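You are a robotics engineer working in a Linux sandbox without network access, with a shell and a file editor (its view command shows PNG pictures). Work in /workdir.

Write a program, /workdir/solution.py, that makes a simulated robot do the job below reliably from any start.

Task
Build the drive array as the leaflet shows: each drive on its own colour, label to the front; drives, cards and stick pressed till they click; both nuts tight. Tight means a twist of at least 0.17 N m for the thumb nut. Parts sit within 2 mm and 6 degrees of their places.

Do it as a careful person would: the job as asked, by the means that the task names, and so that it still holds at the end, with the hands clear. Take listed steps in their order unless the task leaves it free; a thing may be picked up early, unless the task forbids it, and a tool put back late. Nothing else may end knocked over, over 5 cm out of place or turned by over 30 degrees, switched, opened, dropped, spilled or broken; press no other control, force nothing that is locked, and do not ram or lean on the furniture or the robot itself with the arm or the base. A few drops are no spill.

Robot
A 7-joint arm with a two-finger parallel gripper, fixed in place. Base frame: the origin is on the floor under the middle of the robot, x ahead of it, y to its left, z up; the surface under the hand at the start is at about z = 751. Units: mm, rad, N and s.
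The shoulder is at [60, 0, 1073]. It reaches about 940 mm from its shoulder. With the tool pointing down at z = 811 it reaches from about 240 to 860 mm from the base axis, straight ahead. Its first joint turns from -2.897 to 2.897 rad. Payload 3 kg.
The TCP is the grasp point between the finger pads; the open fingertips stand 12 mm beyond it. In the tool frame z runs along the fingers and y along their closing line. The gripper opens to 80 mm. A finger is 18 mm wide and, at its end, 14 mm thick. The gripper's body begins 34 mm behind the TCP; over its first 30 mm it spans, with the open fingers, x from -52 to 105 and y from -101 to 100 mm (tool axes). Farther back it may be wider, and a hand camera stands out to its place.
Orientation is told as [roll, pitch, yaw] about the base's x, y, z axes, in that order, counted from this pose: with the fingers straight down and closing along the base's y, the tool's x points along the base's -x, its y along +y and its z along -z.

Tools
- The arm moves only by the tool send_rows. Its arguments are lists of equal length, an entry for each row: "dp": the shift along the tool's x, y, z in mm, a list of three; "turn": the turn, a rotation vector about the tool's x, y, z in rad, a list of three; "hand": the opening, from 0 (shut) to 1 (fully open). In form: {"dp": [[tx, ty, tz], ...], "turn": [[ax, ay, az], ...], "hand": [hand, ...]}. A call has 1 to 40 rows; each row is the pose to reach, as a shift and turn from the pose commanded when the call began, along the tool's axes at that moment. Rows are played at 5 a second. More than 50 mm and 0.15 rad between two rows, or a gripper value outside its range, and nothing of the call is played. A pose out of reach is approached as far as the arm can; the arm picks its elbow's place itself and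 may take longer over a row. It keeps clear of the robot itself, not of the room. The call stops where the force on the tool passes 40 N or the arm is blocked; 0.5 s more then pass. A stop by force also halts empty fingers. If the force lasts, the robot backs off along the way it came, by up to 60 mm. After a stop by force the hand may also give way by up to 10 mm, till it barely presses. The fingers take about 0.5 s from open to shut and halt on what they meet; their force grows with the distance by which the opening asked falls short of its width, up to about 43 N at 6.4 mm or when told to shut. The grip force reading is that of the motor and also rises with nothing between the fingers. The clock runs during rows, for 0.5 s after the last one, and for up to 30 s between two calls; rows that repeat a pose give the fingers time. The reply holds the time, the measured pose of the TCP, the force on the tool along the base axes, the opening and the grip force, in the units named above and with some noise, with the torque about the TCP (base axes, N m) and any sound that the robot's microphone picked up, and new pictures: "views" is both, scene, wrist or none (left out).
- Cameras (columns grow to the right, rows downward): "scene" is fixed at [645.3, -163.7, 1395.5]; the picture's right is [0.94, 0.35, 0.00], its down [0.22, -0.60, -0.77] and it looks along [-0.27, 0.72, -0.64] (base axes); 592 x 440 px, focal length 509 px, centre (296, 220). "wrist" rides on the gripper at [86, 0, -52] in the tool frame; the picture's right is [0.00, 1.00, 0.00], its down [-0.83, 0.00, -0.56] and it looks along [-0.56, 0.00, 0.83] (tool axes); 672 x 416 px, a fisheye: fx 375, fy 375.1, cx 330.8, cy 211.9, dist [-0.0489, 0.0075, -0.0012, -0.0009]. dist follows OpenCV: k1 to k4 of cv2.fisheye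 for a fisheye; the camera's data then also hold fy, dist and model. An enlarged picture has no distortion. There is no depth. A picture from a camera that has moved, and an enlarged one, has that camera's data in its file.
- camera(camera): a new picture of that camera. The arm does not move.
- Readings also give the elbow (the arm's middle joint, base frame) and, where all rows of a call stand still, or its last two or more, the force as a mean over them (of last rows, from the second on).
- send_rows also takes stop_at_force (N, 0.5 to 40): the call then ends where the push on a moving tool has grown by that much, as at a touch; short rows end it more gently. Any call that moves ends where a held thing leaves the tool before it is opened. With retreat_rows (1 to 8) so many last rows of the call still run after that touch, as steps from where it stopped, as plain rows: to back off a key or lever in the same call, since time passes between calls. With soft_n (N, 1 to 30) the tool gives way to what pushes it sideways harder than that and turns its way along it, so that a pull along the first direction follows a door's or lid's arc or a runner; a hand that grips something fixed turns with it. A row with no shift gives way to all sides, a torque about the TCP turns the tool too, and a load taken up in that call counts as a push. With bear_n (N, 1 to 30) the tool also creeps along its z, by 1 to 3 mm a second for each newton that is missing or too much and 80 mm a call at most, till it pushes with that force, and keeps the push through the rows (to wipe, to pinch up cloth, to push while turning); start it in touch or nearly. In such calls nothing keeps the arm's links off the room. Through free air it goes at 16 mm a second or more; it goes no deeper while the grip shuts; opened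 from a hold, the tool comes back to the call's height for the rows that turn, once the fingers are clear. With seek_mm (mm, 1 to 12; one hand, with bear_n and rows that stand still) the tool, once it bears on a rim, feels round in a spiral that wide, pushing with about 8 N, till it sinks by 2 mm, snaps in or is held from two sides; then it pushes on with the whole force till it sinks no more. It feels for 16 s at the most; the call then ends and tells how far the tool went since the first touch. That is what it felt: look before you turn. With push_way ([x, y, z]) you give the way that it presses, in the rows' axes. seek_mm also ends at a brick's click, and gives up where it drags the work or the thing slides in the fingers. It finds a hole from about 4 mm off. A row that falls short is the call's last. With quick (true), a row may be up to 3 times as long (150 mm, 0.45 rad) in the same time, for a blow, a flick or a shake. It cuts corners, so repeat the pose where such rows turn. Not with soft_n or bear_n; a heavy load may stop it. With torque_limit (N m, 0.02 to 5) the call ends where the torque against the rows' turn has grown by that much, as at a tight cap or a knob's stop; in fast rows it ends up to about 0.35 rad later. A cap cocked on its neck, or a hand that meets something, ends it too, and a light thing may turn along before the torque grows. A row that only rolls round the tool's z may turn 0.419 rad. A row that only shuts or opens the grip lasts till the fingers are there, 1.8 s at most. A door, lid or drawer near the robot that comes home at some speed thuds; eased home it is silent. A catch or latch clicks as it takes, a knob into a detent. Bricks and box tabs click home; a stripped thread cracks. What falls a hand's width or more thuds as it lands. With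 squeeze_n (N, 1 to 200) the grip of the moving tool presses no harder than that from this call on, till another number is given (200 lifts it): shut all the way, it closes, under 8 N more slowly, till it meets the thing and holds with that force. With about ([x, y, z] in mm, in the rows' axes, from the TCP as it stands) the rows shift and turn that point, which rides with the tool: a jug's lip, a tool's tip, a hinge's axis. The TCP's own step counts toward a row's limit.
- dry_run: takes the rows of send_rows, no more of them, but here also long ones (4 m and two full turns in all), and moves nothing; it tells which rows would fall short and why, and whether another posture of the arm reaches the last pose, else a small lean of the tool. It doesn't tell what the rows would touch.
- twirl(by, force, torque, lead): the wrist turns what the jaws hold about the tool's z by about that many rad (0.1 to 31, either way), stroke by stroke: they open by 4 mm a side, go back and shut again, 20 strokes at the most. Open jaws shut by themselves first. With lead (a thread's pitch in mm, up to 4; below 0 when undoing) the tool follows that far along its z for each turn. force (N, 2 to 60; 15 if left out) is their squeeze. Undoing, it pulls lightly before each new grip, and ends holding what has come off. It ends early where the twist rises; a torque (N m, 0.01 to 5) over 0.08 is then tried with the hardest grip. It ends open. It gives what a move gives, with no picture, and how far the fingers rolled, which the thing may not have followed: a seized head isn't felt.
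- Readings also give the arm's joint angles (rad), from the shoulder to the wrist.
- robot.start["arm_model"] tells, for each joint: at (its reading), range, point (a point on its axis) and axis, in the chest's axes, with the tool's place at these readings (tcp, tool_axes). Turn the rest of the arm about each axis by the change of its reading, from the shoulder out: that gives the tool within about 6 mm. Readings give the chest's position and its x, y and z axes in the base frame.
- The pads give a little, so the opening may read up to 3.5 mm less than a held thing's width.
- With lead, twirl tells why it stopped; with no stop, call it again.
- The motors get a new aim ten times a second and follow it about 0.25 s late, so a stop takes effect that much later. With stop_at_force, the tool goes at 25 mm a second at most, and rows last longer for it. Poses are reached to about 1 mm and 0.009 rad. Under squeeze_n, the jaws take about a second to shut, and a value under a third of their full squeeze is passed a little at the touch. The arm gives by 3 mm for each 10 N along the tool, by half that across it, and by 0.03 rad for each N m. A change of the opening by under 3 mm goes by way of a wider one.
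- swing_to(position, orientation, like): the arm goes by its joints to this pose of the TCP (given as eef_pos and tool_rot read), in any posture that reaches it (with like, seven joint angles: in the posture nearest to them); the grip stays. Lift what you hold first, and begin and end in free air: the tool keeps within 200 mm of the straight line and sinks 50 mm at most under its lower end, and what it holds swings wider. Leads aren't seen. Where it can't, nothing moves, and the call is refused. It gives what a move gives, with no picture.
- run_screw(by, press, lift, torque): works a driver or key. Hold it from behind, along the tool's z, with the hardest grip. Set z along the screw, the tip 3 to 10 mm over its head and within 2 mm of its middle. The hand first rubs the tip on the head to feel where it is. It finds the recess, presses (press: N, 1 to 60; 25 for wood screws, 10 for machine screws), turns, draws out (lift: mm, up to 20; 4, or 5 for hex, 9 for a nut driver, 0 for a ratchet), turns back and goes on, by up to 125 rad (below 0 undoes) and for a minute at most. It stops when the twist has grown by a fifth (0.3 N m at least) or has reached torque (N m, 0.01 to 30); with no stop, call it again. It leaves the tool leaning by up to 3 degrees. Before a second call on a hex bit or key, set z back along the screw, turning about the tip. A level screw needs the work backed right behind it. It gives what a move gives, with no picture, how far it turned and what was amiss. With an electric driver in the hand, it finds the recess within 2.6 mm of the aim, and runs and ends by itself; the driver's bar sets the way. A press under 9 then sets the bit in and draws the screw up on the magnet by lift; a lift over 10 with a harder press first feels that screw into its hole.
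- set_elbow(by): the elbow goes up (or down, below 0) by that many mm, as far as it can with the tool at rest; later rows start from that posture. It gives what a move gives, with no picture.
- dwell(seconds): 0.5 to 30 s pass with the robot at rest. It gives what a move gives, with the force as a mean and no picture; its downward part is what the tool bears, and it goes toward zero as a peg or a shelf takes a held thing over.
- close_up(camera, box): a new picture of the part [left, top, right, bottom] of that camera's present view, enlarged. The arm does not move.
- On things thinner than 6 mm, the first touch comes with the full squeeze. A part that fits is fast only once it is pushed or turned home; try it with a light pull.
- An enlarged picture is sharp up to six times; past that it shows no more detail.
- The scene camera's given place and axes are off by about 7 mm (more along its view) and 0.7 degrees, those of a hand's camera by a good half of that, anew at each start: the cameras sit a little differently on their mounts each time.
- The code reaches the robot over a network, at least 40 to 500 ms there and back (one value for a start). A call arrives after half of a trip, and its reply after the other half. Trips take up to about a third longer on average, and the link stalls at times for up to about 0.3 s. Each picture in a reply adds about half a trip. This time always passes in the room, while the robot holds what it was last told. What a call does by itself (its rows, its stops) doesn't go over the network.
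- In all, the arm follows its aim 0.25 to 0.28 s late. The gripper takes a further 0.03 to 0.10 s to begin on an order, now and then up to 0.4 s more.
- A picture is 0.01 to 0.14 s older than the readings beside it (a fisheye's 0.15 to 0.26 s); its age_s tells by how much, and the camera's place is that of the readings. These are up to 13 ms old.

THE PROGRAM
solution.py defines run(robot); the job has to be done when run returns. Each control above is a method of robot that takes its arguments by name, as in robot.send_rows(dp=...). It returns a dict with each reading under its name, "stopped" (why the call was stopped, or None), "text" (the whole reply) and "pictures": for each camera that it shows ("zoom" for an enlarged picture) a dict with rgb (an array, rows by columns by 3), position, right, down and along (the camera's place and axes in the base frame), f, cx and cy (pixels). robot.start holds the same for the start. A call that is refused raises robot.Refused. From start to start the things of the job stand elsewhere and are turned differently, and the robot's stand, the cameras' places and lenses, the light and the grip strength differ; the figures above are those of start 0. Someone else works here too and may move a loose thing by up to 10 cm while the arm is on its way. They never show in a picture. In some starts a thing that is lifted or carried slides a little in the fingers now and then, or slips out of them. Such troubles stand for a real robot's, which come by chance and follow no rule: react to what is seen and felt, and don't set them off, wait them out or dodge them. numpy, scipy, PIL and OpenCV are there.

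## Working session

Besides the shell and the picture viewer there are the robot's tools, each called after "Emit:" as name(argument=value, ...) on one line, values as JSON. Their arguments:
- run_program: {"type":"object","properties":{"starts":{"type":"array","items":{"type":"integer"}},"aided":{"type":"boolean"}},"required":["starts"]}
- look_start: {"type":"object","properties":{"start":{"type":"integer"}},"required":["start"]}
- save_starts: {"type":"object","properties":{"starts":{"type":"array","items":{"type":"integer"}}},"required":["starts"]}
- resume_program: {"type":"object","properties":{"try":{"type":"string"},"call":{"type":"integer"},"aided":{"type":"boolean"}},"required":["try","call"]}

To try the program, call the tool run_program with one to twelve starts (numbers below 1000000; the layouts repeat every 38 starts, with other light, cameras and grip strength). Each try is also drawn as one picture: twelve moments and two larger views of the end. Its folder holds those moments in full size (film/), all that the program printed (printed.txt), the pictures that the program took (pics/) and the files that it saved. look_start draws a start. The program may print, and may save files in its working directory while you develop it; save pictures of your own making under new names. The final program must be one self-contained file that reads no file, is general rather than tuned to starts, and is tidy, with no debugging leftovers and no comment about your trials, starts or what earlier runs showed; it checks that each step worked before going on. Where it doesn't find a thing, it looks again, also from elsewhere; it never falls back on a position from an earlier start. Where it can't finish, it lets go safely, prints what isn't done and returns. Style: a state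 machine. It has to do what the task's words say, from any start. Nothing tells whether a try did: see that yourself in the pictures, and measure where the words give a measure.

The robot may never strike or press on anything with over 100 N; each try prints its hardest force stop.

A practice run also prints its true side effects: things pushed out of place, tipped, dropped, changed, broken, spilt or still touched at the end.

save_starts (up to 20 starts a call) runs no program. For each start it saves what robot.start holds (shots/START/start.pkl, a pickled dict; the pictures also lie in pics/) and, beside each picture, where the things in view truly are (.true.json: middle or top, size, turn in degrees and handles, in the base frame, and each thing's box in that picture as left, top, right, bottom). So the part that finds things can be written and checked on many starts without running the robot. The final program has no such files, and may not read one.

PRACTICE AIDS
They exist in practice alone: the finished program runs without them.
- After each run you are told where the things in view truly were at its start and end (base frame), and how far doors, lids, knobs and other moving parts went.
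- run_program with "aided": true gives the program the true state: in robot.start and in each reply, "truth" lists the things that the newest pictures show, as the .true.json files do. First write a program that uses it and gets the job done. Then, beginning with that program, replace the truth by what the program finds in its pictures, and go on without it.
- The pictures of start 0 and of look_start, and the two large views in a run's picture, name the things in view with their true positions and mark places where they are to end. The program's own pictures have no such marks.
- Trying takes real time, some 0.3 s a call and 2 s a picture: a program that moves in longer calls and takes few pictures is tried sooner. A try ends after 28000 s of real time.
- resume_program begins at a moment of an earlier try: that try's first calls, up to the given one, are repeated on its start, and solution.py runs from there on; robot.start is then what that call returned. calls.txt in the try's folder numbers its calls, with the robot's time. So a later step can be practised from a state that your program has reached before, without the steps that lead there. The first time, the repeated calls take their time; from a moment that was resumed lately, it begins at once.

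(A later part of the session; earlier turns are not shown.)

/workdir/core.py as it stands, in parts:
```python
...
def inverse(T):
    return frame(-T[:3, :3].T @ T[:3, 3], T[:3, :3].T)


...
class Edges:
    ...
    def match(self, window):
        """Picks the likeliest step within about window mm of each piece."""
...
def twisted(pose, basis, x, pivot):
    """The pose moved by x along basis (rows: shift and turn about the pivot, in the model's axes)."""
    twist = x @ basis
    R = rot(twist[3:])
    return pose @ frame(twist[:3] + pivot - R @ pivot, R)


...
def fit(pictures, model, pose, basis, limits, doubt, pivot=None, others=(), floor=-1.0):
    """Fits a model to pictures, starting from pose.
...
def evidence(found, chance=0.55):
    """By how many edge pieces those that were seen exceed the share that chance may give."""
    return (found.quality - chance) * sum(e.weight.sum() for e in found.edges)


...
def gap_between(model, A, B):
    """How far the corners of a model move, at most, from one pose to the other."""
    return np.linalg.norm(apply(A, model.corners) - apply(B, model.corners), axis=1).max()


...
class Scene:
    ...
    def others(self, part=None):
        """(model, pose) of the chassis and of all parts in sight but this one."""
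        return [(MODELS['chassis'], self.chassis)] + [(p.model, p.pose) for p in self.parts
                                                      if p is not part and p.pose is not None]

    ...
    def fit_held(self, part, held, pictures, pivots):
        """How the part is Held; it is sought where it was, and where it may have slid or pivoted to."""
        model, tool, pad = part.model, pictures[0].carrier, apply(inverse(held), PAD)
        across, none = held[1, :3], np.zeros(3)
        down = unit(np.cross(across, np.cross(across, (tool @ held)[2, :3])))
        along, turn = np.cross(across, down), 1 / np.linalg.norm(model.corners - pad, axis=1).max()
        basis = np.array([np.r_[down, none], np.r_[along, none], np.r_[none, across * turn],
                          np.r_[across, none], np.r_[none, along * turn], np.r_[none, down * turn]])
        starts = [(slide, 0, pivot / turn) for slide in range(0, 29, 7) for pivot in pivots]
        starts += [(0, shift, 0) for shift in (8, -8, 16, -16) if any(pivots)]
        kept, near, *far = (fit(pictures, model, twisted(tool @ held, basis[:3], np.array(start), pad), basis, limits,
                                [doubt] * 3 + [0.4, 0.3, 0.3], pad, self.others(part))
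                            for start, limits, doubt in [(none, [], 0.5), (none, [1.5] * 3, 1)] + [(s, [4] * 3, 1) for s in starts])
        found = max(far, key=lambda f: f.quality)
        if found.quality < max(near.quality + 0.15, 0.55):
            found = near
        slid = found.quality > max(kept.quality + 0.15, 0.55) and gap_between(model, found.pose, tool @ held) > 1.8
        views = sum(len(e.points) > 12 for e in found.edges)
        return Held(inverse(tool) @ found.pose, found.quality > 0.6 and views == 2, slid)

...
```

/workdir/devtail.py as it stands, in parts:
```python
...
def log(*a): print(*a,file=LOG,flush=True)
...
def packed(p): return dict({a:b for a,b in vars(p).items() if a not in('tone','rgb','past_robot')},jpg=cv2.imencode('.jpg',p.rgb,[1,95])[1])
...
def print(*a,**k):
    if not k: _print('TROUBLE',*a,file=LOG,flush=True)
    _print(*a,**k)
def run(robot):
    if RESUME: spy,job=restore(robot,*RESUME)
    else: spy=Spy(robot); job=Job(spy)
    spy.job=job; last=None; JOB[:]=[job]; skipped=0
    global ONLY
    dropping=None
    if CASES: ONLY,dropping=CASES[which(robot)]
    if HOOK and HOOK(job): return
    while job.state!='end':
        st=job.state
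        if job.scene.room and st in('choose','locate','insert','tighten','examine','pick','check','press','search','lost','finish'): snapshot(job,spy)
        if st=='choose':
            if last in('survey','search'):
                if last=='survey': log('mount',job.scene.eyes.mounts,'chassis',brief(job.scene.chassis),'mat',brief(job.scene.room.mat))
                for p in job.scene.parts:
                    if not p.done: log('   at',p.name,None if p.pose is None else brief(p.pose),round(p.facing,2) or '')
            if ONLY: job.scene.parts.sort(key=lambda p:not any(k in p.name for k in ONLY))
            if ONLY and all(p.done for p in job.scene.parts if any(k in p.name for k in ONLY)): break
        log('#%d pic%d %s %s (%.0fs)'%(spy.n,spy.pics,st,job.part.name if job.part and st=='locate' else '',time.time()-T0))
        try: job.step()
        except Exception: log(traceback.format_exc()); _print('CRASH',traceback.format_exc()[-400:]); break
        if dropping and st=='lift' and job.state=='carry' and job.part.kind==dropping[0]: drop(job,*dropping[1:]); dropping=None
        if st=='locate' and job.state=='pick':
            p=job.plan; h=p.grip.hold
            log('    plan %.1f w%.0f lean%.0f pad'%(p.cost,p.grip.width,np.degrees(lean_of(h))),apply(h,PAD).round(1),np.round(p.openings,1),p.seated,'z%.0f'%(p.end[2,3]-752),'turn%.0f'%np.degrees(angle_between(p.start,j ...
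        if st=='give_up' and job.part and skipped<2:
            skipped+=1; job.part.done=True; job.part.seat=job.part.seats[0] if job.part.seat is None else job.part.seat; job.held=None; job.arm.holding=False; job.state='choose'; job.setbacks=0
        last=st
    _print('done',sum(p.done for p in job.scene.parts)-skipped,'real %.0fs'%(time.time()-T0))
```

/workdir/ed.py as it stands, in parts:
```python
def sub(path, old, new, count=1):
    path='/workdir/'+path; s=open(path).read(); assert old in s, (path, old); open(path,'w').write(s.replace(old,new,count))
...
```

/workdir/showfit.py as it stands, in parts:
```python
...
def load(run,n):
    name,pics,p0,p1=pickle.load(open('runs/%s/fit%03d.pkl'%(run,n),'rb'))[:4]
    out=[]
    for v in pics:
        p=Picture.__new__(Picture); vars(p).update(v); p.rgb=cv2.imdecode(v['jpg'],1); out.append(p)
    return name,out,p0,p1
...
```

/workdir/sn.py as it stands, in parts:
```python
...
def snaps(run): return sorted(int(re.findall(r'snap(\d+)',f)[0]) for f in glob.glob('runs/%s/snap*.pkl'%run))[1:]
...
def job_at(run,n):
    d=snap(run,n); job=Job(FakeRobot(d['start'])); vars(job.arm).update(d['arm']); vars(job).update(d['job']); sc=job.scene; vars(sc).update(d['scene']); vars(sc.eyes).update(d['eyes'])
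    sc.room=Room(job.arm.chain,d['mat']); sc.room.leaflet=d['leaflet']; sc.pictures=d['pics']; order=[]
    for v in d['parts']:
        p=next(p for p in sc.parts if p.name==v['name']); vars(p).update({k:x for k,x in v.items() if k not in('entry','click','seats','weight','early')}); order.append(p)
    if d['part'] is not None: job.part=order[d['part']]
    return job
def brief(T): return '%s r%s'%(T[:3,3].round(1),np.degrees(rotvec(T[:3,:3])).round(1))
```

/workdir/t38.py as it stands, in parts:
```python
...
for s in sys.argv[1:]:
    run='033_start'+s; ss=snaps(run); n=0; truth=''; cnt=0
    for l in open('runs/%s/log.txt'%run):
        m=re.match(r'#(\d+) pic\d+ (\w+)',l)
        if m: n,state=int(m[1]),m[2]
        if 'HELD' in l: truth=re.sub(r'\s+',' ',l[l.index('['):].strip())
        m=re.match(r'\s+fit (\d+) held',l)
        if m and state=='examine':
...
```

```bash
cd /workdir && cat src/20_models.py; cat showfit.py; cat dev.sh build.sh ed.py
```

```text
# ----------------------------------------------------------------------------- models

class Solid:
    """An upright block; `corner` rounds its upright edges and `bevel` its level ones."""

    def __init__(self, sx, sy, z0, z1, x=0.0, y=0.0, corner=0.0, bevel=0.0):
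        self.middle = np.array([x, y, (z0 + z1) / 2])
        self.half = np.array([sx, sy, z1 - z0]) / 2
        self.corner, self.bevel = corner, bevel

    def vertices(self):
        rings = []
        for a in np.linspace(0, np.pi / 2, 4 if self.bevel else 1):
            inset, rise = self.bevel * (1 - np.cos(a)), self.half[2] - self.bevel * (1 - np.sin(a))
            sx, sy = 2 * (self.half[:2] - inset)
            rings += [rounded(sx, sy, z, corner=max(0.0, self.corner - inset)) for z in (-rise, rise)]
        return np.vstack(rings) + self.middle

    def gap(self, points):
        """Distance of points from the block, below zero inside it."""
        d = np.abs(points - self.middle) - self.half
        d2 = d[..., :2] + self.corner
        side = np.linalg.norm(np.maximum(d2, 0), axis=-1) + np.minimum(d2.max(-1), 0) - self.corner
        d = np.stack([side, d[..., 2]], -1)
        return np.linalg.norm(np.maximum(d, 0), axis=-1) + np.minimum(d.max(-1), 0)

    def hides(self, eye, points, margin):
        """Whether the block, grown by margin, lies between the eye and each point."""
        half = self.half + margin
        if margin < 0:
            half = half - 0.45 * self.bevel - np.array([0.3, 0.3, 0]) * self.corner
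        way = points - eye
        way = np.where(np.abs(way) < 1e-9, 1e-9, way)
        a, b = (self.middle - half - eye) / way, (self.middle + half - eye) / way
        enter, leave = np.minimum(a, b).max(-1), np.maximum(a, b).min(-1)
        return (enter < leave) & (enter < 1) & (leave > 0)


def disc(diameter, z0, z1, x=0.0, y=0.0, bevel=0.0):
    return Solid(diameter, diameter, z0, z1, x, y, diameter / 2, bevel)


def rounded(sx, sy, z, x=0.0, y=0.0, corner=0.0):
    """The corners of a level rectangle, rounded if asked."""
    points = []
    steps = np.linspace(0, np.pi / 2, 1 if corner == 0 else 4 if corner < 5 else 9)
    for k, (u, v) in enumerate(((1, 1), (-1, 1), (-1, -1), (1, -1))):
        for a in steps + k * np.pi / 2:
            points.append([x + u * (sx / 2 - corner) + corner * np.cos(a),
                           y + v * (sy / 2 - corner) + corner * np.sin(a), z])
    return np.array(points)


def circle(diameter, z, x=0.0, y=0.0):
    a = np.arange(16) * np.pi / 8
    r = diameter / 2 * 1.013
    return np.c_[x + r * np.cos(a), y + r * np.sin(a), np.full(16, z)]


def loop(points, normal=UP):
    """Edges (start, end, normals of the two faces beside it) round a flat figure."""
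    return [(a, b, normal, normal) for a, b in zip(points, np.roll(points, -1, 0))]


def block_edges(solid):
    edges, axes = [], np.eye(3)
    for k, u, v in itertools.product(range(3), (-1, 1), (-1, 1)):
        n1, n2 = u * axes[(k + 1) % 3], v * axes[(k + 2) % 3]
        mid = solid.middle + (n1 + n2) * solid.half
        edges.append((mid - axes[k] * solid.half, mid + axes[k] * solid.half, n1, n2))
    return edges


def cut(starts, ends, step):
    """Cuts segments into pieces: their middles, their spans and the segments they stem from."""
    length = np.linalg.norm(ends - starts, axis=1)
    count = np.where(length > 0.25, np.ceil(length / step), 0).astype(int)
    source = np.repeat(np.arange(len(starts)), count)
    place = np.arange(len(source)) - np.repeat(np.cumsum(count) - count, count) + 0.5
    span = (ends - starts)[source] / count[source, None]
    return starts[source] + span * place[:, None], span, source


class Model:
    """solids: what takes up room; edges: sharp lines; curved: solids seen by their outline."""

    def __init__(self, solids, edges=(), curved=(), step=5.0):
        self.solids, self.step = list(solids), step
        self.curved = [s.vertices() for s in curved]
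        self.corners = np.vstack([s.vertices() for s in solids])
        self.height = self.corners[:, 2].max()
        self.middle = UP * self.height / 2
        self.radius = np.linalg.norm(self.corners - self.middle, axis=1).max()
        edges = np.array(edges, float).reshape(-1, 4, 3)
        self.points, self.spans, source = cut(edges[:, 0], edges[:, 1], step)
        self.normals = edges[source, 2:]

    def seen_edges(self, eye):
        """Middles and spans of the edge pieces that an eye in the model's frame can see."""
        facing = np.einsum('nkj,nj->nk', self.normals, unit(eye - self.points)).max(1) > 0.03
        points, spans = [self.points[facing]], [self.spans[facing]]
        for vertices in self.curved:
            along = unit(vertices.mean(0) - eye)
            side = unit(np.cross(along, [0.3, 0.5, 0.1]))
            v = (vertices - eye) @ np.array([side, np.cross(along, side), along]).T
            hull = vertices[cv2.convexHull(np.float32(v[:, :2] / v[:, 2:] * 1e3), returnPoints=False)[:, 0]]
            p, s, _ = cut(hull, np.roll(hull, -1, 0), self.step)
            points.append(p)
            spans.append(s)
        points, spans = np.vstack(points), np.vstack(spans)
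        hidden = np.any([s.hides(eye, points, -0.25) for s in self.solids], axis=0)
        return points[~hidden], spans[~hidden]


class Group:
    """Several (model, pose) pairs, seen as one model."""
    step = 5.0

    def __init__(self, members):
        self.members = members
        self.corners = np.vstack([apply(pose, model.corners) for model, pose in members])
        self.middle = self.corners.mean(0)
        self.radius = np.linalg.norm(self.corners - self.middle, axis=1).max()

    def seen_edges(self, eye):
        seen = []
        for model, pose in self.members:
            points, spans = model.seen_edges(apply(inverse(pose), eye))
            points = apply(pose, points)
            hidden = hidden_by([(m.solids, T) for m, T in self.members if T is not pose], eye, points)
            seen.append((points[~hidden], spans[~hidden] @ pose[:3, :3].T))
        return tuple(np.vstack(v) for v in zip(*seen))


def hidden_by(screens, eye, points):
    """Which points the (solids, pose) pairs hide from the eye."""
    hidden = np.zeros(points.shape[:-1], bool)
    for solids, pose in screens:
        back = inverse(pose)
        origin, local = apply(back, eye), apply(back, points)
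        for solid in solids:
            hidden |= solid.hides(origin, local, 0.6)
    return hidden


TABLE, MAT, TABLE_END = 752.0, np.array([820.0, 400.0]), 417.0
LEAFLET, LEAFLET_UP = (420.0, 297.0), np.array([0, -0.5, 0.866])
BOARD, POST_X, POST_TOP = 14.0, 43.2, 148.0
NUT_PITCH, THREAD = 1.0, 5.8
BAYS = {'red': -36.0, 'yellow': -12.0, 'green': 12.0, 'blue': 36.0}


def chassis_model():
    sockets = [(8.1, 74.3, 19.1, -108, 24), (8.7, 77.1, 22.1, -72, 0), (17.1, 9.4, 25.4, 95, -48)]
    frames = [(22.4, 38.8, 22, -107.3, -37.6), (29.8, 64.8, 24, 79.5, 14.5), (10.8, 64.8, 24, 110.4, 14.5),
              (23.8, 99, 18, -40.8, 0), (23.8, 99, 18, 40.8, 0)]
    pads = [(53.9, 12.9, 20, 0, y) for y in BAYS.values()]
    solids = [Solid(250, 132, 0, BOARD - 0.5)] + [disc(6, BOARD, POST_TOP, x) for x in (-POST_X, POST_X)]
    solids += [Solid(sx, sy, BOARD, z, x, y) for sx, sy, z, x, y in sockets + frames + pads]
    edges = [e for figure in sockets + pads for e in loop(rounded(*figure))]
    edges += [e for y in BAYS.values() for e in loop(rounded(44, 2.9, 20.1, 0, y))]
    return Model(solids, edges, solids[1:3], step=7)


def comb_model():
    """The origin lies under the hole, and the teeth point along +x; the grooves flare at the top."""
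    back, tip, ahead = -7.7, 12.3, np.array([1.0, 0, 0])
    body = Solid(tip - back, 96, 0, 60, (tip + back) / 2)
    edges = [e for e in block_edges(body) if e[0][2] != e[1][2]]
    for floor, half, z, normal in ((5.5, 7.55, 60, UP), (7.8, 5.2, 0, -UP)):
        grooves = [p for y in BAYS.values() for p in ((tip, y - half), (floor, y - half), (floor, y + half), (tip, y + half))]
        figure = np.array([(x, y, z) for x, y in [(back, -48), (tip, -48), *grooves, (tip, 48), (back, 48)]])
        edges += [(a, b, normal, unit(np.cross(b - a, UP))) for a, b, _, _ in loop(figure)] + loop(circle(7.2, z), normal)
    for y, side in itertools.product(BAYS.values(), (1, -1)):
        knee = (tip, y + 5.2 * side, 53.3)
        edges += [(knee, end, ahead, ahead) for end in ((tip, y + 5.2 * side, 0), (tip, y + 7.55 * side, 60))]
    return Model([body], edges)


def memory_model():
    """Either side has a gold strip and four chips."""
    board = Solid(1.4, 68, 0, 30)
    edges = block_edges(board)
    for normal in np.array([(1.0, 0, 0), (-1.0, 0, 0)]):
        edges.append((0.7 * normal + (0, -34, 5.4), 0.7 * normal + (0, 34, 5.4), normal, normal))
        for y in (-24, -8, 8, 24):
            edges += loop(np.roll(rounded(11, 11.7, 0, y, 17.15), 1, axis=1) + 1.9 * normal, normal)
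    return Model([board, Solid(3.8, 59, 11.3, 23)], edges)


def card_model():
    """The heat sink is on the -x side."""
    board, tab, sink = Solid(1.6, 91.7, 8, 64), Solid(1.6, 70, 0, 8), Solid(8.2, 32, 19, 45, -4.9)
    fins = [(np.array([-9, y, 19]), np.array([-9, y, 45]), [-1, 0, 0], [0, np.sign(y), 0]) for y in (-16, 16)]
    return Model([board, tab, sink], block_edges(board) + fins)


def drive_model():
    """The label is on the -y side."""
    body, cap = Solid(69.4, 9.2, 0, 100), Solid(69.8, 9.6, 100, 110, corner=1.9, bevel=0.8)
    return Model([body, cap], [e for e in block_edges(body) if min(e[0][2], e[1][2]) < 99], [cap])


def plate_model():
    sheet, handle = Solid(106, 99.4, 0, 4), Solid(14, 60, 4, 20, corner=2, bevel=1)
    holes = [e for x in (-POST_X, POST_X) for e in loop(circle(7.5, 4, x))]
    return Model([sheet, handle], loop(rounded(106, 99.4, 4)) + holes, [handle], step=7)


def leaflet_model():
    """The sheet's outline; the origin is in the middle of its foot, and its face looks along +y."""
    x, top = LEAFLET[0] / 2, LEAFLET[1] * LEAFLET_UP
    figure = np.array([(-x, 0, 0), (x, 0, 0), top + (x, 0, 0), top - (x, 0, 0)])
    return Model([Solid(2 * x, 1, -2, -1)], loop(figure, np.cross(LEAFLET_UP, (1, 0, 0))), step=12)


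def block_model(*size):
    body = Solid(*size)
    return Model([body], block_edges(body))


def curved_model(solids, edges=()):
    return Model(solids, edges, solids, step=3)


MODELS = {
    'mat': Model([Solid(*MAT, -1, 0)], loop(rounded(*MAT, 0)), step=15),
    'leaflet': leaflet_model(),
    'chassis': chassis_model(),
    'battery': curved_model([Solid(17.8, 33.5, 0, 42, corner=3.6, bevel=1)], loop(rounded(11.5, 26.5, 41.8, corner=2))),
    'memory': memory_model(),
    'card': card_model(),
    'filter': block_model(6, 59.7, 0, 60),
    'stick': curved_model([Solid(18, 8, 12, 48.2, corner=2.8, bevel=2.5), Solid(12, 4.5, 0, 12.5)]),
    'fan': block_model(24.8, 59.7, 0, 60),
    'comb': comb_model(),
    'sleeve': curved_model([disc(15, 0, 57)], loop(circle(14.4, 57)) + loop(circle(7, 57))),
    'drive': drive_model(),
    'plate': plate_model(),
    'nut': curved_model([disc(24, 10, 20), disc(13, 0, 10)], loop(circle(6.5, 20))),
}

import sys,pickle
from core import *
from PIL import Image
def load(run,n):
    name,pics,p0,p1=pickle.load(open('runs/%s/fit%03d.pkl'%(run,n),'rb'))[:4]
    out=[]
    for v in pics:
        p=Picture.__new__(Picture); vars(p).update(v); p.rgb=cv2.imdecode(v['jpg'],1); out.append(p)
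    return name,out,p0,p1
def overlay(p,model,poses,size=448):
    im=np.uint8(255*(p.rgb/255.)**0.7).copy()
    for pose,col in zip(poses,[(0,255,255),(255,0,255),(255,255,0)]):
        pts,sp=model.seen_edges(apply(inverse(pose),p.eye))
        ok=p.unhidden(apply(pose,pts))
        for a,b in zip(p.project(apply(pose,pts-sp*.25))[ok],p.project(apply(pose,pts+sp*.25))[ok]):
            if np.abs(a).max()<5000 and np.abs(b).max()<5000: cv2.line(im,tuple(np.int32(a*16)),tuple(np.int32(b*16)),col,1,cv2.LINE_AA,4)
    s=size/max(im.shape[:2]); im=cv2.resize(im,None,fx=s,fy=s,interpolation=cv2.INTER_AREA)
    o=np.zeros((size,size,3),np.uint8); o[:im.shape[0],:im.shape[1]]=im; return o
if __name__=='__main__':
    ims=[]; args=sys.argv[2:]; size=448
    if args[-1].startswith('s'): size=int(args.pop()[1:])
    for a in args:
        name,pics,p0,p1=load(sys.argv[1],int(a))
        for p in pics: ims.append(overlay(p,MODELS[name],[p0,p1],size))
    w=min(len(ims),max(1,1350//size))
    while len(ims)%w: ims.append(ims[0]*0)
    Image.fromarray(np.vstack([np.hstack(ims[i:i+w]) for i in range(0,len(ims),w)])).save('tmp/v.png')
#!/bin/bash
# dev.sh [run_folder call] ["only list"]
cd /workdir; ./build.sh devtail.py
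if [ -n "$1" ] && [ "$1" != "-" ]; then echo "RESUME=('/workdir/runs/$1',$2)" >> solution.py; fi
if [ -n "$3" ]; then echo "ONLY=$3" >> solution.py; fi
python3 -c "import ast;ast.parse(open('solution.py').read())"
#!/bin/bash
# build.sh [dev tail]
cd /workdir; cat src/*.py > core.py; cat core.py $1 > solution.py
def sub(path, old, new, count=1):
    path='/workdir/'+path; s=open(path).read(); assert old in s, (path, old); open(path,'w').write(s.replace(old,new,count))
def span(path, start, end, new):
    path='/workdir/'+path; s=open(path).read(); i=s.index(start); k=s.index(end,i) if end else len(s); open(path,'w').write(s[:i]+new+s[k:])
J,A,S,P,R,V,M,F='src/70_job.py','src/40_arm.py','src/60_sight.py','src/55_parts.py','src/50_room.py','src/30_vision.py','src/20_models.py','src/35_finder.py'
```

```bash
cd /workdir && cat > t39.py <<'EOF'
from sn import *
import sys,re,core
_fit=core.fit; FL=[]
def spy(*a,**k):
    f=_fit(*a,**k); FL.append(f); return f
core.fit=spy
out=[]
for s in sys.argv[2:]:
    run='033_start'+s; ss=snaps(run); n=0; truth=''; cnt=0
    for l in open('runs/%s/log.txt'%run):
        m=re.match(r'#(\d+) pic\d+ (\w+)',l)
        if m: n,state=int(m[1]),m[2]
        if 'HELD' in l: truth=re.sub(r'\s+',' ',l[l.index('['):].strip())
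        m=re.match(r'\s+fit (\d+) held',l)
        if m and state in('examine','lift'):
            job=job_at(run,max(k for k in ss if k<=n)); sc=job.scene; part=job.part
            name,pics,p0,p1=load(run,int(m[1])); held=inverse(pics[0].carrier)@p0
            FL.clear(); r=sc.fit_held(part,held,pics,[0,0.14,-0.14] if state=='examine' else [0])
            out.append(dict(s=s,n=int(m[1]),name=name,state=state,truth=truth,fits=[(f.quality,evidence(f),[e.weight.sum() for e in f.edges],inverse(p0)@f.pose,gap_between(part.model,f.pose,p0),f.spread) for f in FL],slid=r.slid))
pickle.dump(out,open(sys.argv[1],'wb'))
EOF
./build.sh; (time python3 t39.py tmp/h1.pkl 38 39 41 42 43) > tmp/h1.log 2>&1 & (time python3 t39.py tmp/h2.pkl 44 46 49 50 52) > tmp/h2.log 2>&1; wait; cat tmp/h1.log tmp/h2.log
```

```text
real	6m3.816s
user	5m57.594s
sys	0m1.905s

real	6m29.198s
user	6m45.529s
sys	0m2.552s
```

```bash
cd /workdir && cat > t40.py <<'EOF'
from sn import *
out=pickle.load(open('tmp/h1.pkl','rb'))+pickle.load(open('tmp/h2.pkl','rb'))
print(len(out))
for o in out:
    k,nr,*far=o['fits']; f=max(far,key=lambda f:f[0]); f=f if f[0]>=max(nr[0]+.15,.55) else nr
    t=[float(x) for x in re.findall(r'-?\d+\.?\d*',o['truth'])] if o['truth'] else [0]*5
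    if o['slid'] or np.linalg.norm(t[:3])>2.2 and o['state']=='examine': print(o['s'],o['n'],o['name'],o['state'],'SLID' if o['slid'] else '-','kept %.2f'%k[0],'near %.2f'%nr[0],'found %.2f ev %.1f'%f[:2],np.round(f[2]),re.sub(r'\s+',' ',brief(f[3])),'gap %.1f'%f[4],'sp',f[5][:3].round(2),'T',o['truth'])
EOF
python3 t40.py
```

```text
385
38 5 memory examine SLID kept 0.53 near 0.77 found 0.77 ev 33.8 [98. 58.] [0.5 0. 1.2] r[-0.3 -2.9 -0.4] gap 1.9 sp [0.06 0.08 0.21] T 
38 21 card examine - kept 0.99 near 0.99 found 0.99 ev 37.2 [32. 52.] [-0.1 0. 0. ] r[0.1 0. 0. ] gap 0.2 sp [0.23 0.09 0.34] T [-3.8 0.2 -0.1 0. 0.4]
38 54 comb examine - kept 0.79 near 0.78 found 0.78 ev 13.8 [43. 18.] [0.2 0.5 0.6] r[0.1 0. 0.1] gap 0.8 sp [0.17 0.11 0.22] T [ 2.5 0.6 0. 0. -0.2]
38 59 comb examine - kept 0.95 near 0.95 found 0.95 ev 57.0 [ 17. 126.] [-0.3 -0.1 -0. ] r[-0.2 0.1 -0.1] gap 0.4 sp [0.21 0.06 0.19] T [ 2.8 0.2 -0.1 0. -0.4]
38 75 comb lift SLID kept 0.30 near 0.40 found 0.75 ev 16.8 [48. 35.] [-0. 5.6 -3.1] r[ 1.2 -0.1 0.2] gap 7.0 sp [0.36 0.23 0.28] T [ 2. 6.6 0.1 0. -0.2]
38 76 comb examine SLID kept 0.26 near 0.46 found 0.97 ev 22.2 [47.  5.] [-0.1 5.8 0.3] r[-0.4 -0. 0.1] gap 6.3 sp [0.14 0.11 0.19] T [ 2. 6.6 0.1 0. -0.2]
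38 81 comb examine - kept 0.75 near 0.84 found 0.84 ev 40.2 [63. 76.] [0.1 0.4 0.3] r[ 0.2 -0.1 -0. ] gap 0.6 sp [0.13 0.07 0.18] T [ 2.5 -0.1 0.6 0. -0.3]
39 21 card examine - kept 0.80 near 0.85 found 0.85 ev 38.1 [55. 74.] [ 0.3 -0.2 0.9] r[-0.3 -0.1 0.1] gap 1.3 sp [0.13 0.09 0.23] T [-3.6 0.6 -0.2 0. 0.5]
39 61 comb examine - kept 0.94 near 0.95 found 0.95 ev 78.3 [ 53. 142.] [ 0. -0.4 0.1] r[-0.2 -0.2 -0.1] gap 0.5 sp [0.09 0.08 0.16] T [ 2.7 0. 0.3 0. -0.6]
41 55 card examine - kept 0.92 near 0.93 found 0.93 ev 35.8 [54. 39.] [0. 0.8 0.8] r[-0.3 0. 0.1] gap 1.6 sp [0.44 0.19 0.55] T [-4. 0.3 -0.7 0. 0.3]
41 84 comb examine SLID kept 0.73 near 0.94 found 0.94 ev 35.8 [20. 72.] [ 0.3 -1. 1.8] r[ 0.1 -0.1 -0. ] gap 2.2 sp [0.19 0.1  0.29] T [ 2.2 -0.8 0.2 0. -0.1]
41 165 plate examine SLID kept 0.43 near 0.93 found 0.93 ev 24.4 [61.  3.] [ 0.1 0.2 -2.4] r[ 0.4 -0.1 0.1] gap 2.8 sp [0.08 0.1  0.17] T [-0.2 -0.5 -2.4 0. 0.1]
41 170 plate examine SLID kept 0.43 near 0.93 found 0.93 ev 24.3 [61.  3.] [-0.1 0.1 -2.2] r[0.1 0.2 0.3] gap 2.5 sp [0.08 0.1  0.16] T [-0.2 -0.5 -2.4 0. 0.1]
41 175 plate examine SLID kept 0.42 near 0.95 found 0.95 ev 25.4 [61.  3.] [ 0.1 0.1 -2.2] r[0.1 0. 0.1] gap 2.3 sp [0.08 0.1  0.16] T [-0.2 -0.5 -2.4 0. 0.1]
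41 180 plate examine SLID kept 0.43 near 0.93 found 0.93 ev 24.1 [60.  3.] [-0. 0. -2.1] r[ 0.1 -0. 0. ] gap 2.2 sp [0.08 0.1  0.16] T [-0.2 -0.5 -2.4 0. 0.1]
42 29 battery lift SLID kept 0.26 near 0.29 found 0.79 ev 21.7 [58. 31.] [ 0.6 -17. 5.1] r[ 0.7 -0.5 0.1] gap 18.3 sp [0.1  0.11 0.19] T [ 0.8 -18. 5.9 90. -1.1]
42 59 card examine - kept 0.95 near 0.95 found 0.95 ev 38.6 [31. 65.] [ 0.1 -0.2 0. ] r[-0.3 0.1 -0. ] gap 0.3 sp [0.17 0.12 0.28] T [-3.6 0.9 -0.8 0. -0.1]
42 94 fan examine SLID kept 0.40 near 0.79 found 0.79 ev 20.1 [47. 36.] [-1.6 0.5 0.5] r[ 0.1 -0.2 -0.1] gap 1.9 sp [0.12 0.08 0.1 ] T [-1.6 0.5 -0.1 0. 0.4]
42 102 comb examine SLID kept 0.26 near 0.26 found 0.84 ev 30.1 [23. 80.] [0. 7. 1.2] r[-0.1 0.1 -0.1] gap 7.2 sp [0.29 0.16 0.16] T [ 2.2 7.4 -0.9 0. -0.2]
42 106 comb lift SLID kept 0.19 near 0.25 found 0.81 ev 42.0 [ 52. 107.] [ -0.4 4.4 -18.8] r[-0.2 0.1 0. ] gap 19.6 sp [0.23 0.14 0.23] T [ 2.6 5.8 -20.7 0. -0.3]
42 111 comb examine - kept 0.97 near 0.97 found 0.97 ev 69.1 [ 50. 114.] [-0.1 0.1 -0.2] r[-0.2 0. -0. ] gap 0.4 sp [0.12 0.05 0.15] T [ 3. -0. -0.8 0. -0.5]
43 21 card examine - kept 0.78 near 0.76 found 0.76 ev 12.8 [34. 28.] [ 0.2 -0.3 -0.3] r[-0.2 0. 0. ] gap 0.5 sp [0.61 0.21 0.69] T [-3.7 -0.8 -1.3 0. -0.2]
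43 37 stick lift SLID kept 0.57 near 0.76 found 0.76 ev 5.2 [26.] [-0.9 -0.4 -1.8] r[-0.1 2.5 0. ] gap 2.6 sp [0.68 0.74 0.78] T [-0. -0.3 0.2 0. -0.1]
43 38 stick examine SLID kept 0.33 near 0.30 found 0.87 ev 8.9 [28.] [ 1.8 -0.7 -3.5] r[-0.1 -5.9 -0. ] gap 5.6 sp [0.64 0.63 0.6 ] T [-0. -0.3 0.2 0. -0.1]
43 54 comb examine - kept 0.81 near 0.81 found 0.81 ev 14.7 [43. 13.] [-0.1 0.2 -0.4] r[-0. 0. 0.2] gap 0.6 sp [0.14 0.22 0.26] T [ 2.3 0.4 -0.7 0. -0.4]
43 59 comb examine - kept 0.97 near 0.97 found 0.97 ev 53.3 [ 18. 110.] [-0.1 -0.1 0.2] r[-0. 0. 0.1] gap 0.3 sp [0.19 0.09 0.25] T [ 2.4 -0.3 -1. 0. 0.2]
43 131 nut examine SLID kept 0.81 near 1.00 found 1.00 ev 14.7 [33.] [-0.1 1.6 1.7] r[ 1.2 0.1 -0. ] gap 2.5 sp [0.34 0.33 0.23] T [ 0.4 0.4 0.8 0. -15.8]
43 152 nut examine SLID kept 0.78 near 0.95 found 0.95 ev 12.6 [31.] [-0.3 1.6 1.4] r[ 1.3 -0. -0. ] gap 2.2 sp [0.36 0.35 0.22] T [ 0.1 -0. -0. 0. 49.1]
44 13 memory examine SLID kept 0.67 near 0.92 found 0.92 ev 38.8 [27. 77.] [-0.2 -0.3 0.5] r[-2. -0.2 0.3] gap 1.9 sp [0.15 0.14 0.28] T [ 0.6 -0.4 0.3 0. 0.4]
44 21 card examine - kept 0.93 near 0.93 found 0.93 ev 37.4 [33. 64.] [-0.1 0.1 -0.4] r[ 0.1 0.1 -0. ] gap 0.5 sp [0.13 0.14 0.22] T [-4.2 -0.3 -0.5 0. 0.3]
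44 54 comb examine - kept 0.93 near 0.94 found 0.94 ev 82.7 [ 56. 157.] [-0.1 -0.1 0.3] r[ 0. 0.2 -0. ] gap 0.4 sp [0.1  0.07 0.16] T [ 2.4 -0.1 0.6 1. 0.1]
44 62 comb examine - kept 0.88 near 0.88 found 0.88 ev 47.1 [49. 93.] [ 0.4 -0.1 0.4] r[-0.1 -0.1 0.1] gap 0.6 sp [0.12 0.07 0.2 ] T [ 2.5 -0.2 0.6 0. -0.3]
46 21 card examine - kept 0.90 near 0.88 found 0.88 ev 28.1 [ 8. 78.] [ 0.1 -0.1 0.4] r[ 0. -0.2 -0. ] gap 0.5 sp [0.16 0.13 0.26] T [-4.1 0.2 -0.3 0. -0.4]
46 46 filter examine SLID kept 0.19 near 0.41 found 0.67 ev 11.6 [50. 45.] [ 3.3 -10.3 0. ] r[-0.1 0.2 -3.7] gap 11.8 sp [0.16 0.19 0.14] T [ -5.6 0.9 0.3 84. -85.9]
46 60 filter examine SLID kept 0.20 near 0.55 found 0.75 ev 18.3 [41. 49.] [-3.5 -0. -0.1] r[0. 4.2 0.3] gap 3.7 sp [0.2  0.06 0.1 ] T [-1.5 -0.5 -0. 90. -0.1]
46 86 comb examine - kept 0.89 near 0.89 found 0.89 ev 73.0 [ 55. 157.] [0.2 0.1 0.4] r[ 0. -0.1 -0. ] gap 0.5 sp [0.1  0.05 0.17] T [ 2.2 0.2 0.7 1. -0.1]
46 94 comb examine - kept 0.95 near 0.92 found 0.92 ev 51.0 [48. 91.] [ 0.2 -0.4 -0.5] r[-0.1 -0.1 0. ] gap 0.8 sp [0.1  0.07 0.18] T [ 2.2 -0.3 -0.8 0. -0.1]
49 21 card examine SLID kept 0.68 near 0.93 found 0.93 ev 35.1 [29. 62.] [-0.1 1.6 -1.6] r[1.6 0.4 0.1] gap 3.2 sp [0.18 0.11 0.29] T [-4.2 1.1 -0.8 2. -0.2]
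49 53 comb examine - kept 0.73 near 0.72 found 0.72 ev 19.4 [23. 91.] [ 0.5 0.3 -0. ] r[ 0.1 -0.1 0.1] gap 0.6 sp [0.12 0.11 0.27] T [ 3.6 0.2 -0.3 1. -1. ]
49 58 comb examine - kept 0.90 near 0.89 found 0.89 ev 39.1 [23. 91.] [ 0.1 0.2 -0.2] r[-0.1 -0.1 0.1] gap 0.4 sp [0.12 0.11 0.28] T [ 3.6 0.2 -0.3 1. -1. ]
49 66 comb examine - kept 0.95 near 0.95 found 0.95 ev 68.3 [ 47. 123.] [0.2 0.2 0. ] r[0.5 0.1 0.2] gap 0.7 sp [0.12 0.07 0.16] T [ 2.2 -0.2 -0.4 0. -0.1]
50 21 card examine - kept 0.70 near 0.85 found 0.85 ev 22.7 [10. 66.] [-0. 0.2 -0.9] r[ 0. 0.1 -0. ] gap 1.0 sp [0.16 0.22 0.27] T [-4. 1.1 -0.5 0. 0.1]
50 36 stick lift SLID kept 0.68 near 0.89 found 0.89 ev 14.1 [42.] [-1.7 -0.1 0.7] r[-0.1 1.1 0. ] gap 1.9 sp [0.53 0.57 0.89] T [-0.8 -0.5 0.3 1. 0.5]
50 61 comb examine - kept 0.96 near 0.96 found 0.96 ev 56.3 [45. 93.] [ 0.4 0.1 -0. ] r[ 0.1 -0.2 0.1] gap 0.4 sp [0.09 0.1  0.19] T [ 2.1 -0.7 0.5 0. -0.1]
50 108 drive lift SLID kept 0.56 near 0.75 found 0.75 ev 22.9 [56. 61.] [0.3 2.9 0.5] r[ 1.2 -0.1 -0.2] gap 3.1 sp [0.08 0.14 0.2 ] T [ 0.1 2.2 0. 0. -1.1]
50 109 drive examine SLID kept 0.55 near 0.79 found 0.79 ev 29.1 [56. 63.] [0.4 2.6 0.5] r[ 1.1 -0.2 -0.2] gap 2.7 sp [0.07 0.08 0.15] T [ 0.1 1.4 0.5 2. -1.2]
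52 18 card examine - kept 0.90 near 0.90 found 0.90 ev 30.0 [20. 65.] [ 0.2 -0.1 0.1] r[-0.1 0.2 -0. ] gap 0.4 sp [0.15 0.15 0.26] T [-3.4 0.6 -0.2 0. 0. ]
52 58 comb examine - kept 0.96 near 0.96 found 0.96 ev 55.9 [50. 86.] [-0. 0.1 0.5] r[ 0.1 -0.2 -0.1] gap 0.6 sp [0.1  0.06 0.18] T [ 2.7 -0.1 0.3 0. 0.3]
52 74 sleeve lift SLID kept 0.50 near 1.00 found 1.00 ev 13.4 [30.] [ 0.1 -1.4 -1.5] r[1.1 0. 0. ] gap 3.0 sp [0.19 0.4  0.82] T [ -0. -2.7 -1.2 9. -65.6]
52 75 sleeve examine SLID kept 0.22 near 0.65 found 0.97 ev 33.6 [30. 51.] [ 0.5 -4.2 -1.6] r[-2.7 -0. 0.1] gap 4.7 sp [0.12 0.07 0.14] T [ 0.3 -2.9 -0.8 3. -65.8]
52 132 plate examine SLID kept 0.17 near 0.35 found 0.87 ev 41.2 [69. 60.] [ 0.1 0.7 -5.5] r[-4.2 0. -0. ] gap 9.2 sp [0.08 0.08 0.19] T [-0.6 1.6 -5.4 4. 0.2]
52 150 plate examine SLID kept 0.40 near 0.87 found 0.87 ev 40.5 [69. 58.] [ 0.1 -1.1 -1.4] r[-2.9 0.2 -0. ] gap 4.3 sp [0.07 0.1  0.2 ] T [ 0.2 -0.6 -1.5 3. 0.1]
```

```bash
cd /workdir && python3 - <<'EOF'
from ed import *
sub(S,"""        kept, near, *far = (fit(pictures, model, twisted(tool @ held, basis[:3], np.array(start), pad), basis, limits,
                                [doubt] * 3 + [0.4, 0.3, 0.3], pad, self.others(part))
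                            for start, limits, doubt in [(none, [], 0.5), (none, [1.5] * 3, 1)] + [(s, [4] * 3, 1) for s in starts])
""","""        tries = [(none, [], 0.5), (none, [1.5] * 3, 1)] + [(np.array(start), [4] * 3, 1) for start in starts]
        kept, near, *far = (fit(pictures, model, twisted(tool @ held, basis[:3], start, pad), basis, limits,
                                [doubt] * 3 + [0.4, 0.3, 0.3], pad, self.others(part)) for start, limits, doubt in tries)
""")
sub(S,"""        slid = found.quality > max(kept.quality + 0.15, 0.55) and gap_between(model, found.pose, tool @ held) > 1.8
""","""        slid = (kept.quality < min(found.quality - 0.2, 0.5) and evidence(found) > 10
                and gap_between(model, found.pose, tool @ held) > 1.8)
""")
sub('devtail.py',"""                if last=='survey': log(""","""                if last=='search': pickle.dump([packed(p) for p in job.scene.pictures],open('wide%d.pkl'%spy.n,'wb'))
                if last=='survey': log(""")
EOF
./dev.sh; python3 lint.py core.py
```

```text
undefined set()
unused ['run']
unknown attrs {'mean'}
unread attrs set()
free gather {'floor', 'others', 'model', 'pictures'}
free posed {'sights', 'start', 'basis'}
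free misfit {'sets', 'posed', 'doubt'}
free pair {'posts'}
free merit {'others', 'part', 'floor', 'model'}
free merit {'self', 'middle', 'part', 'pictures'}
free merit {'part', 'slant', 'others', 'probes', 'normal'}
long [262]
```

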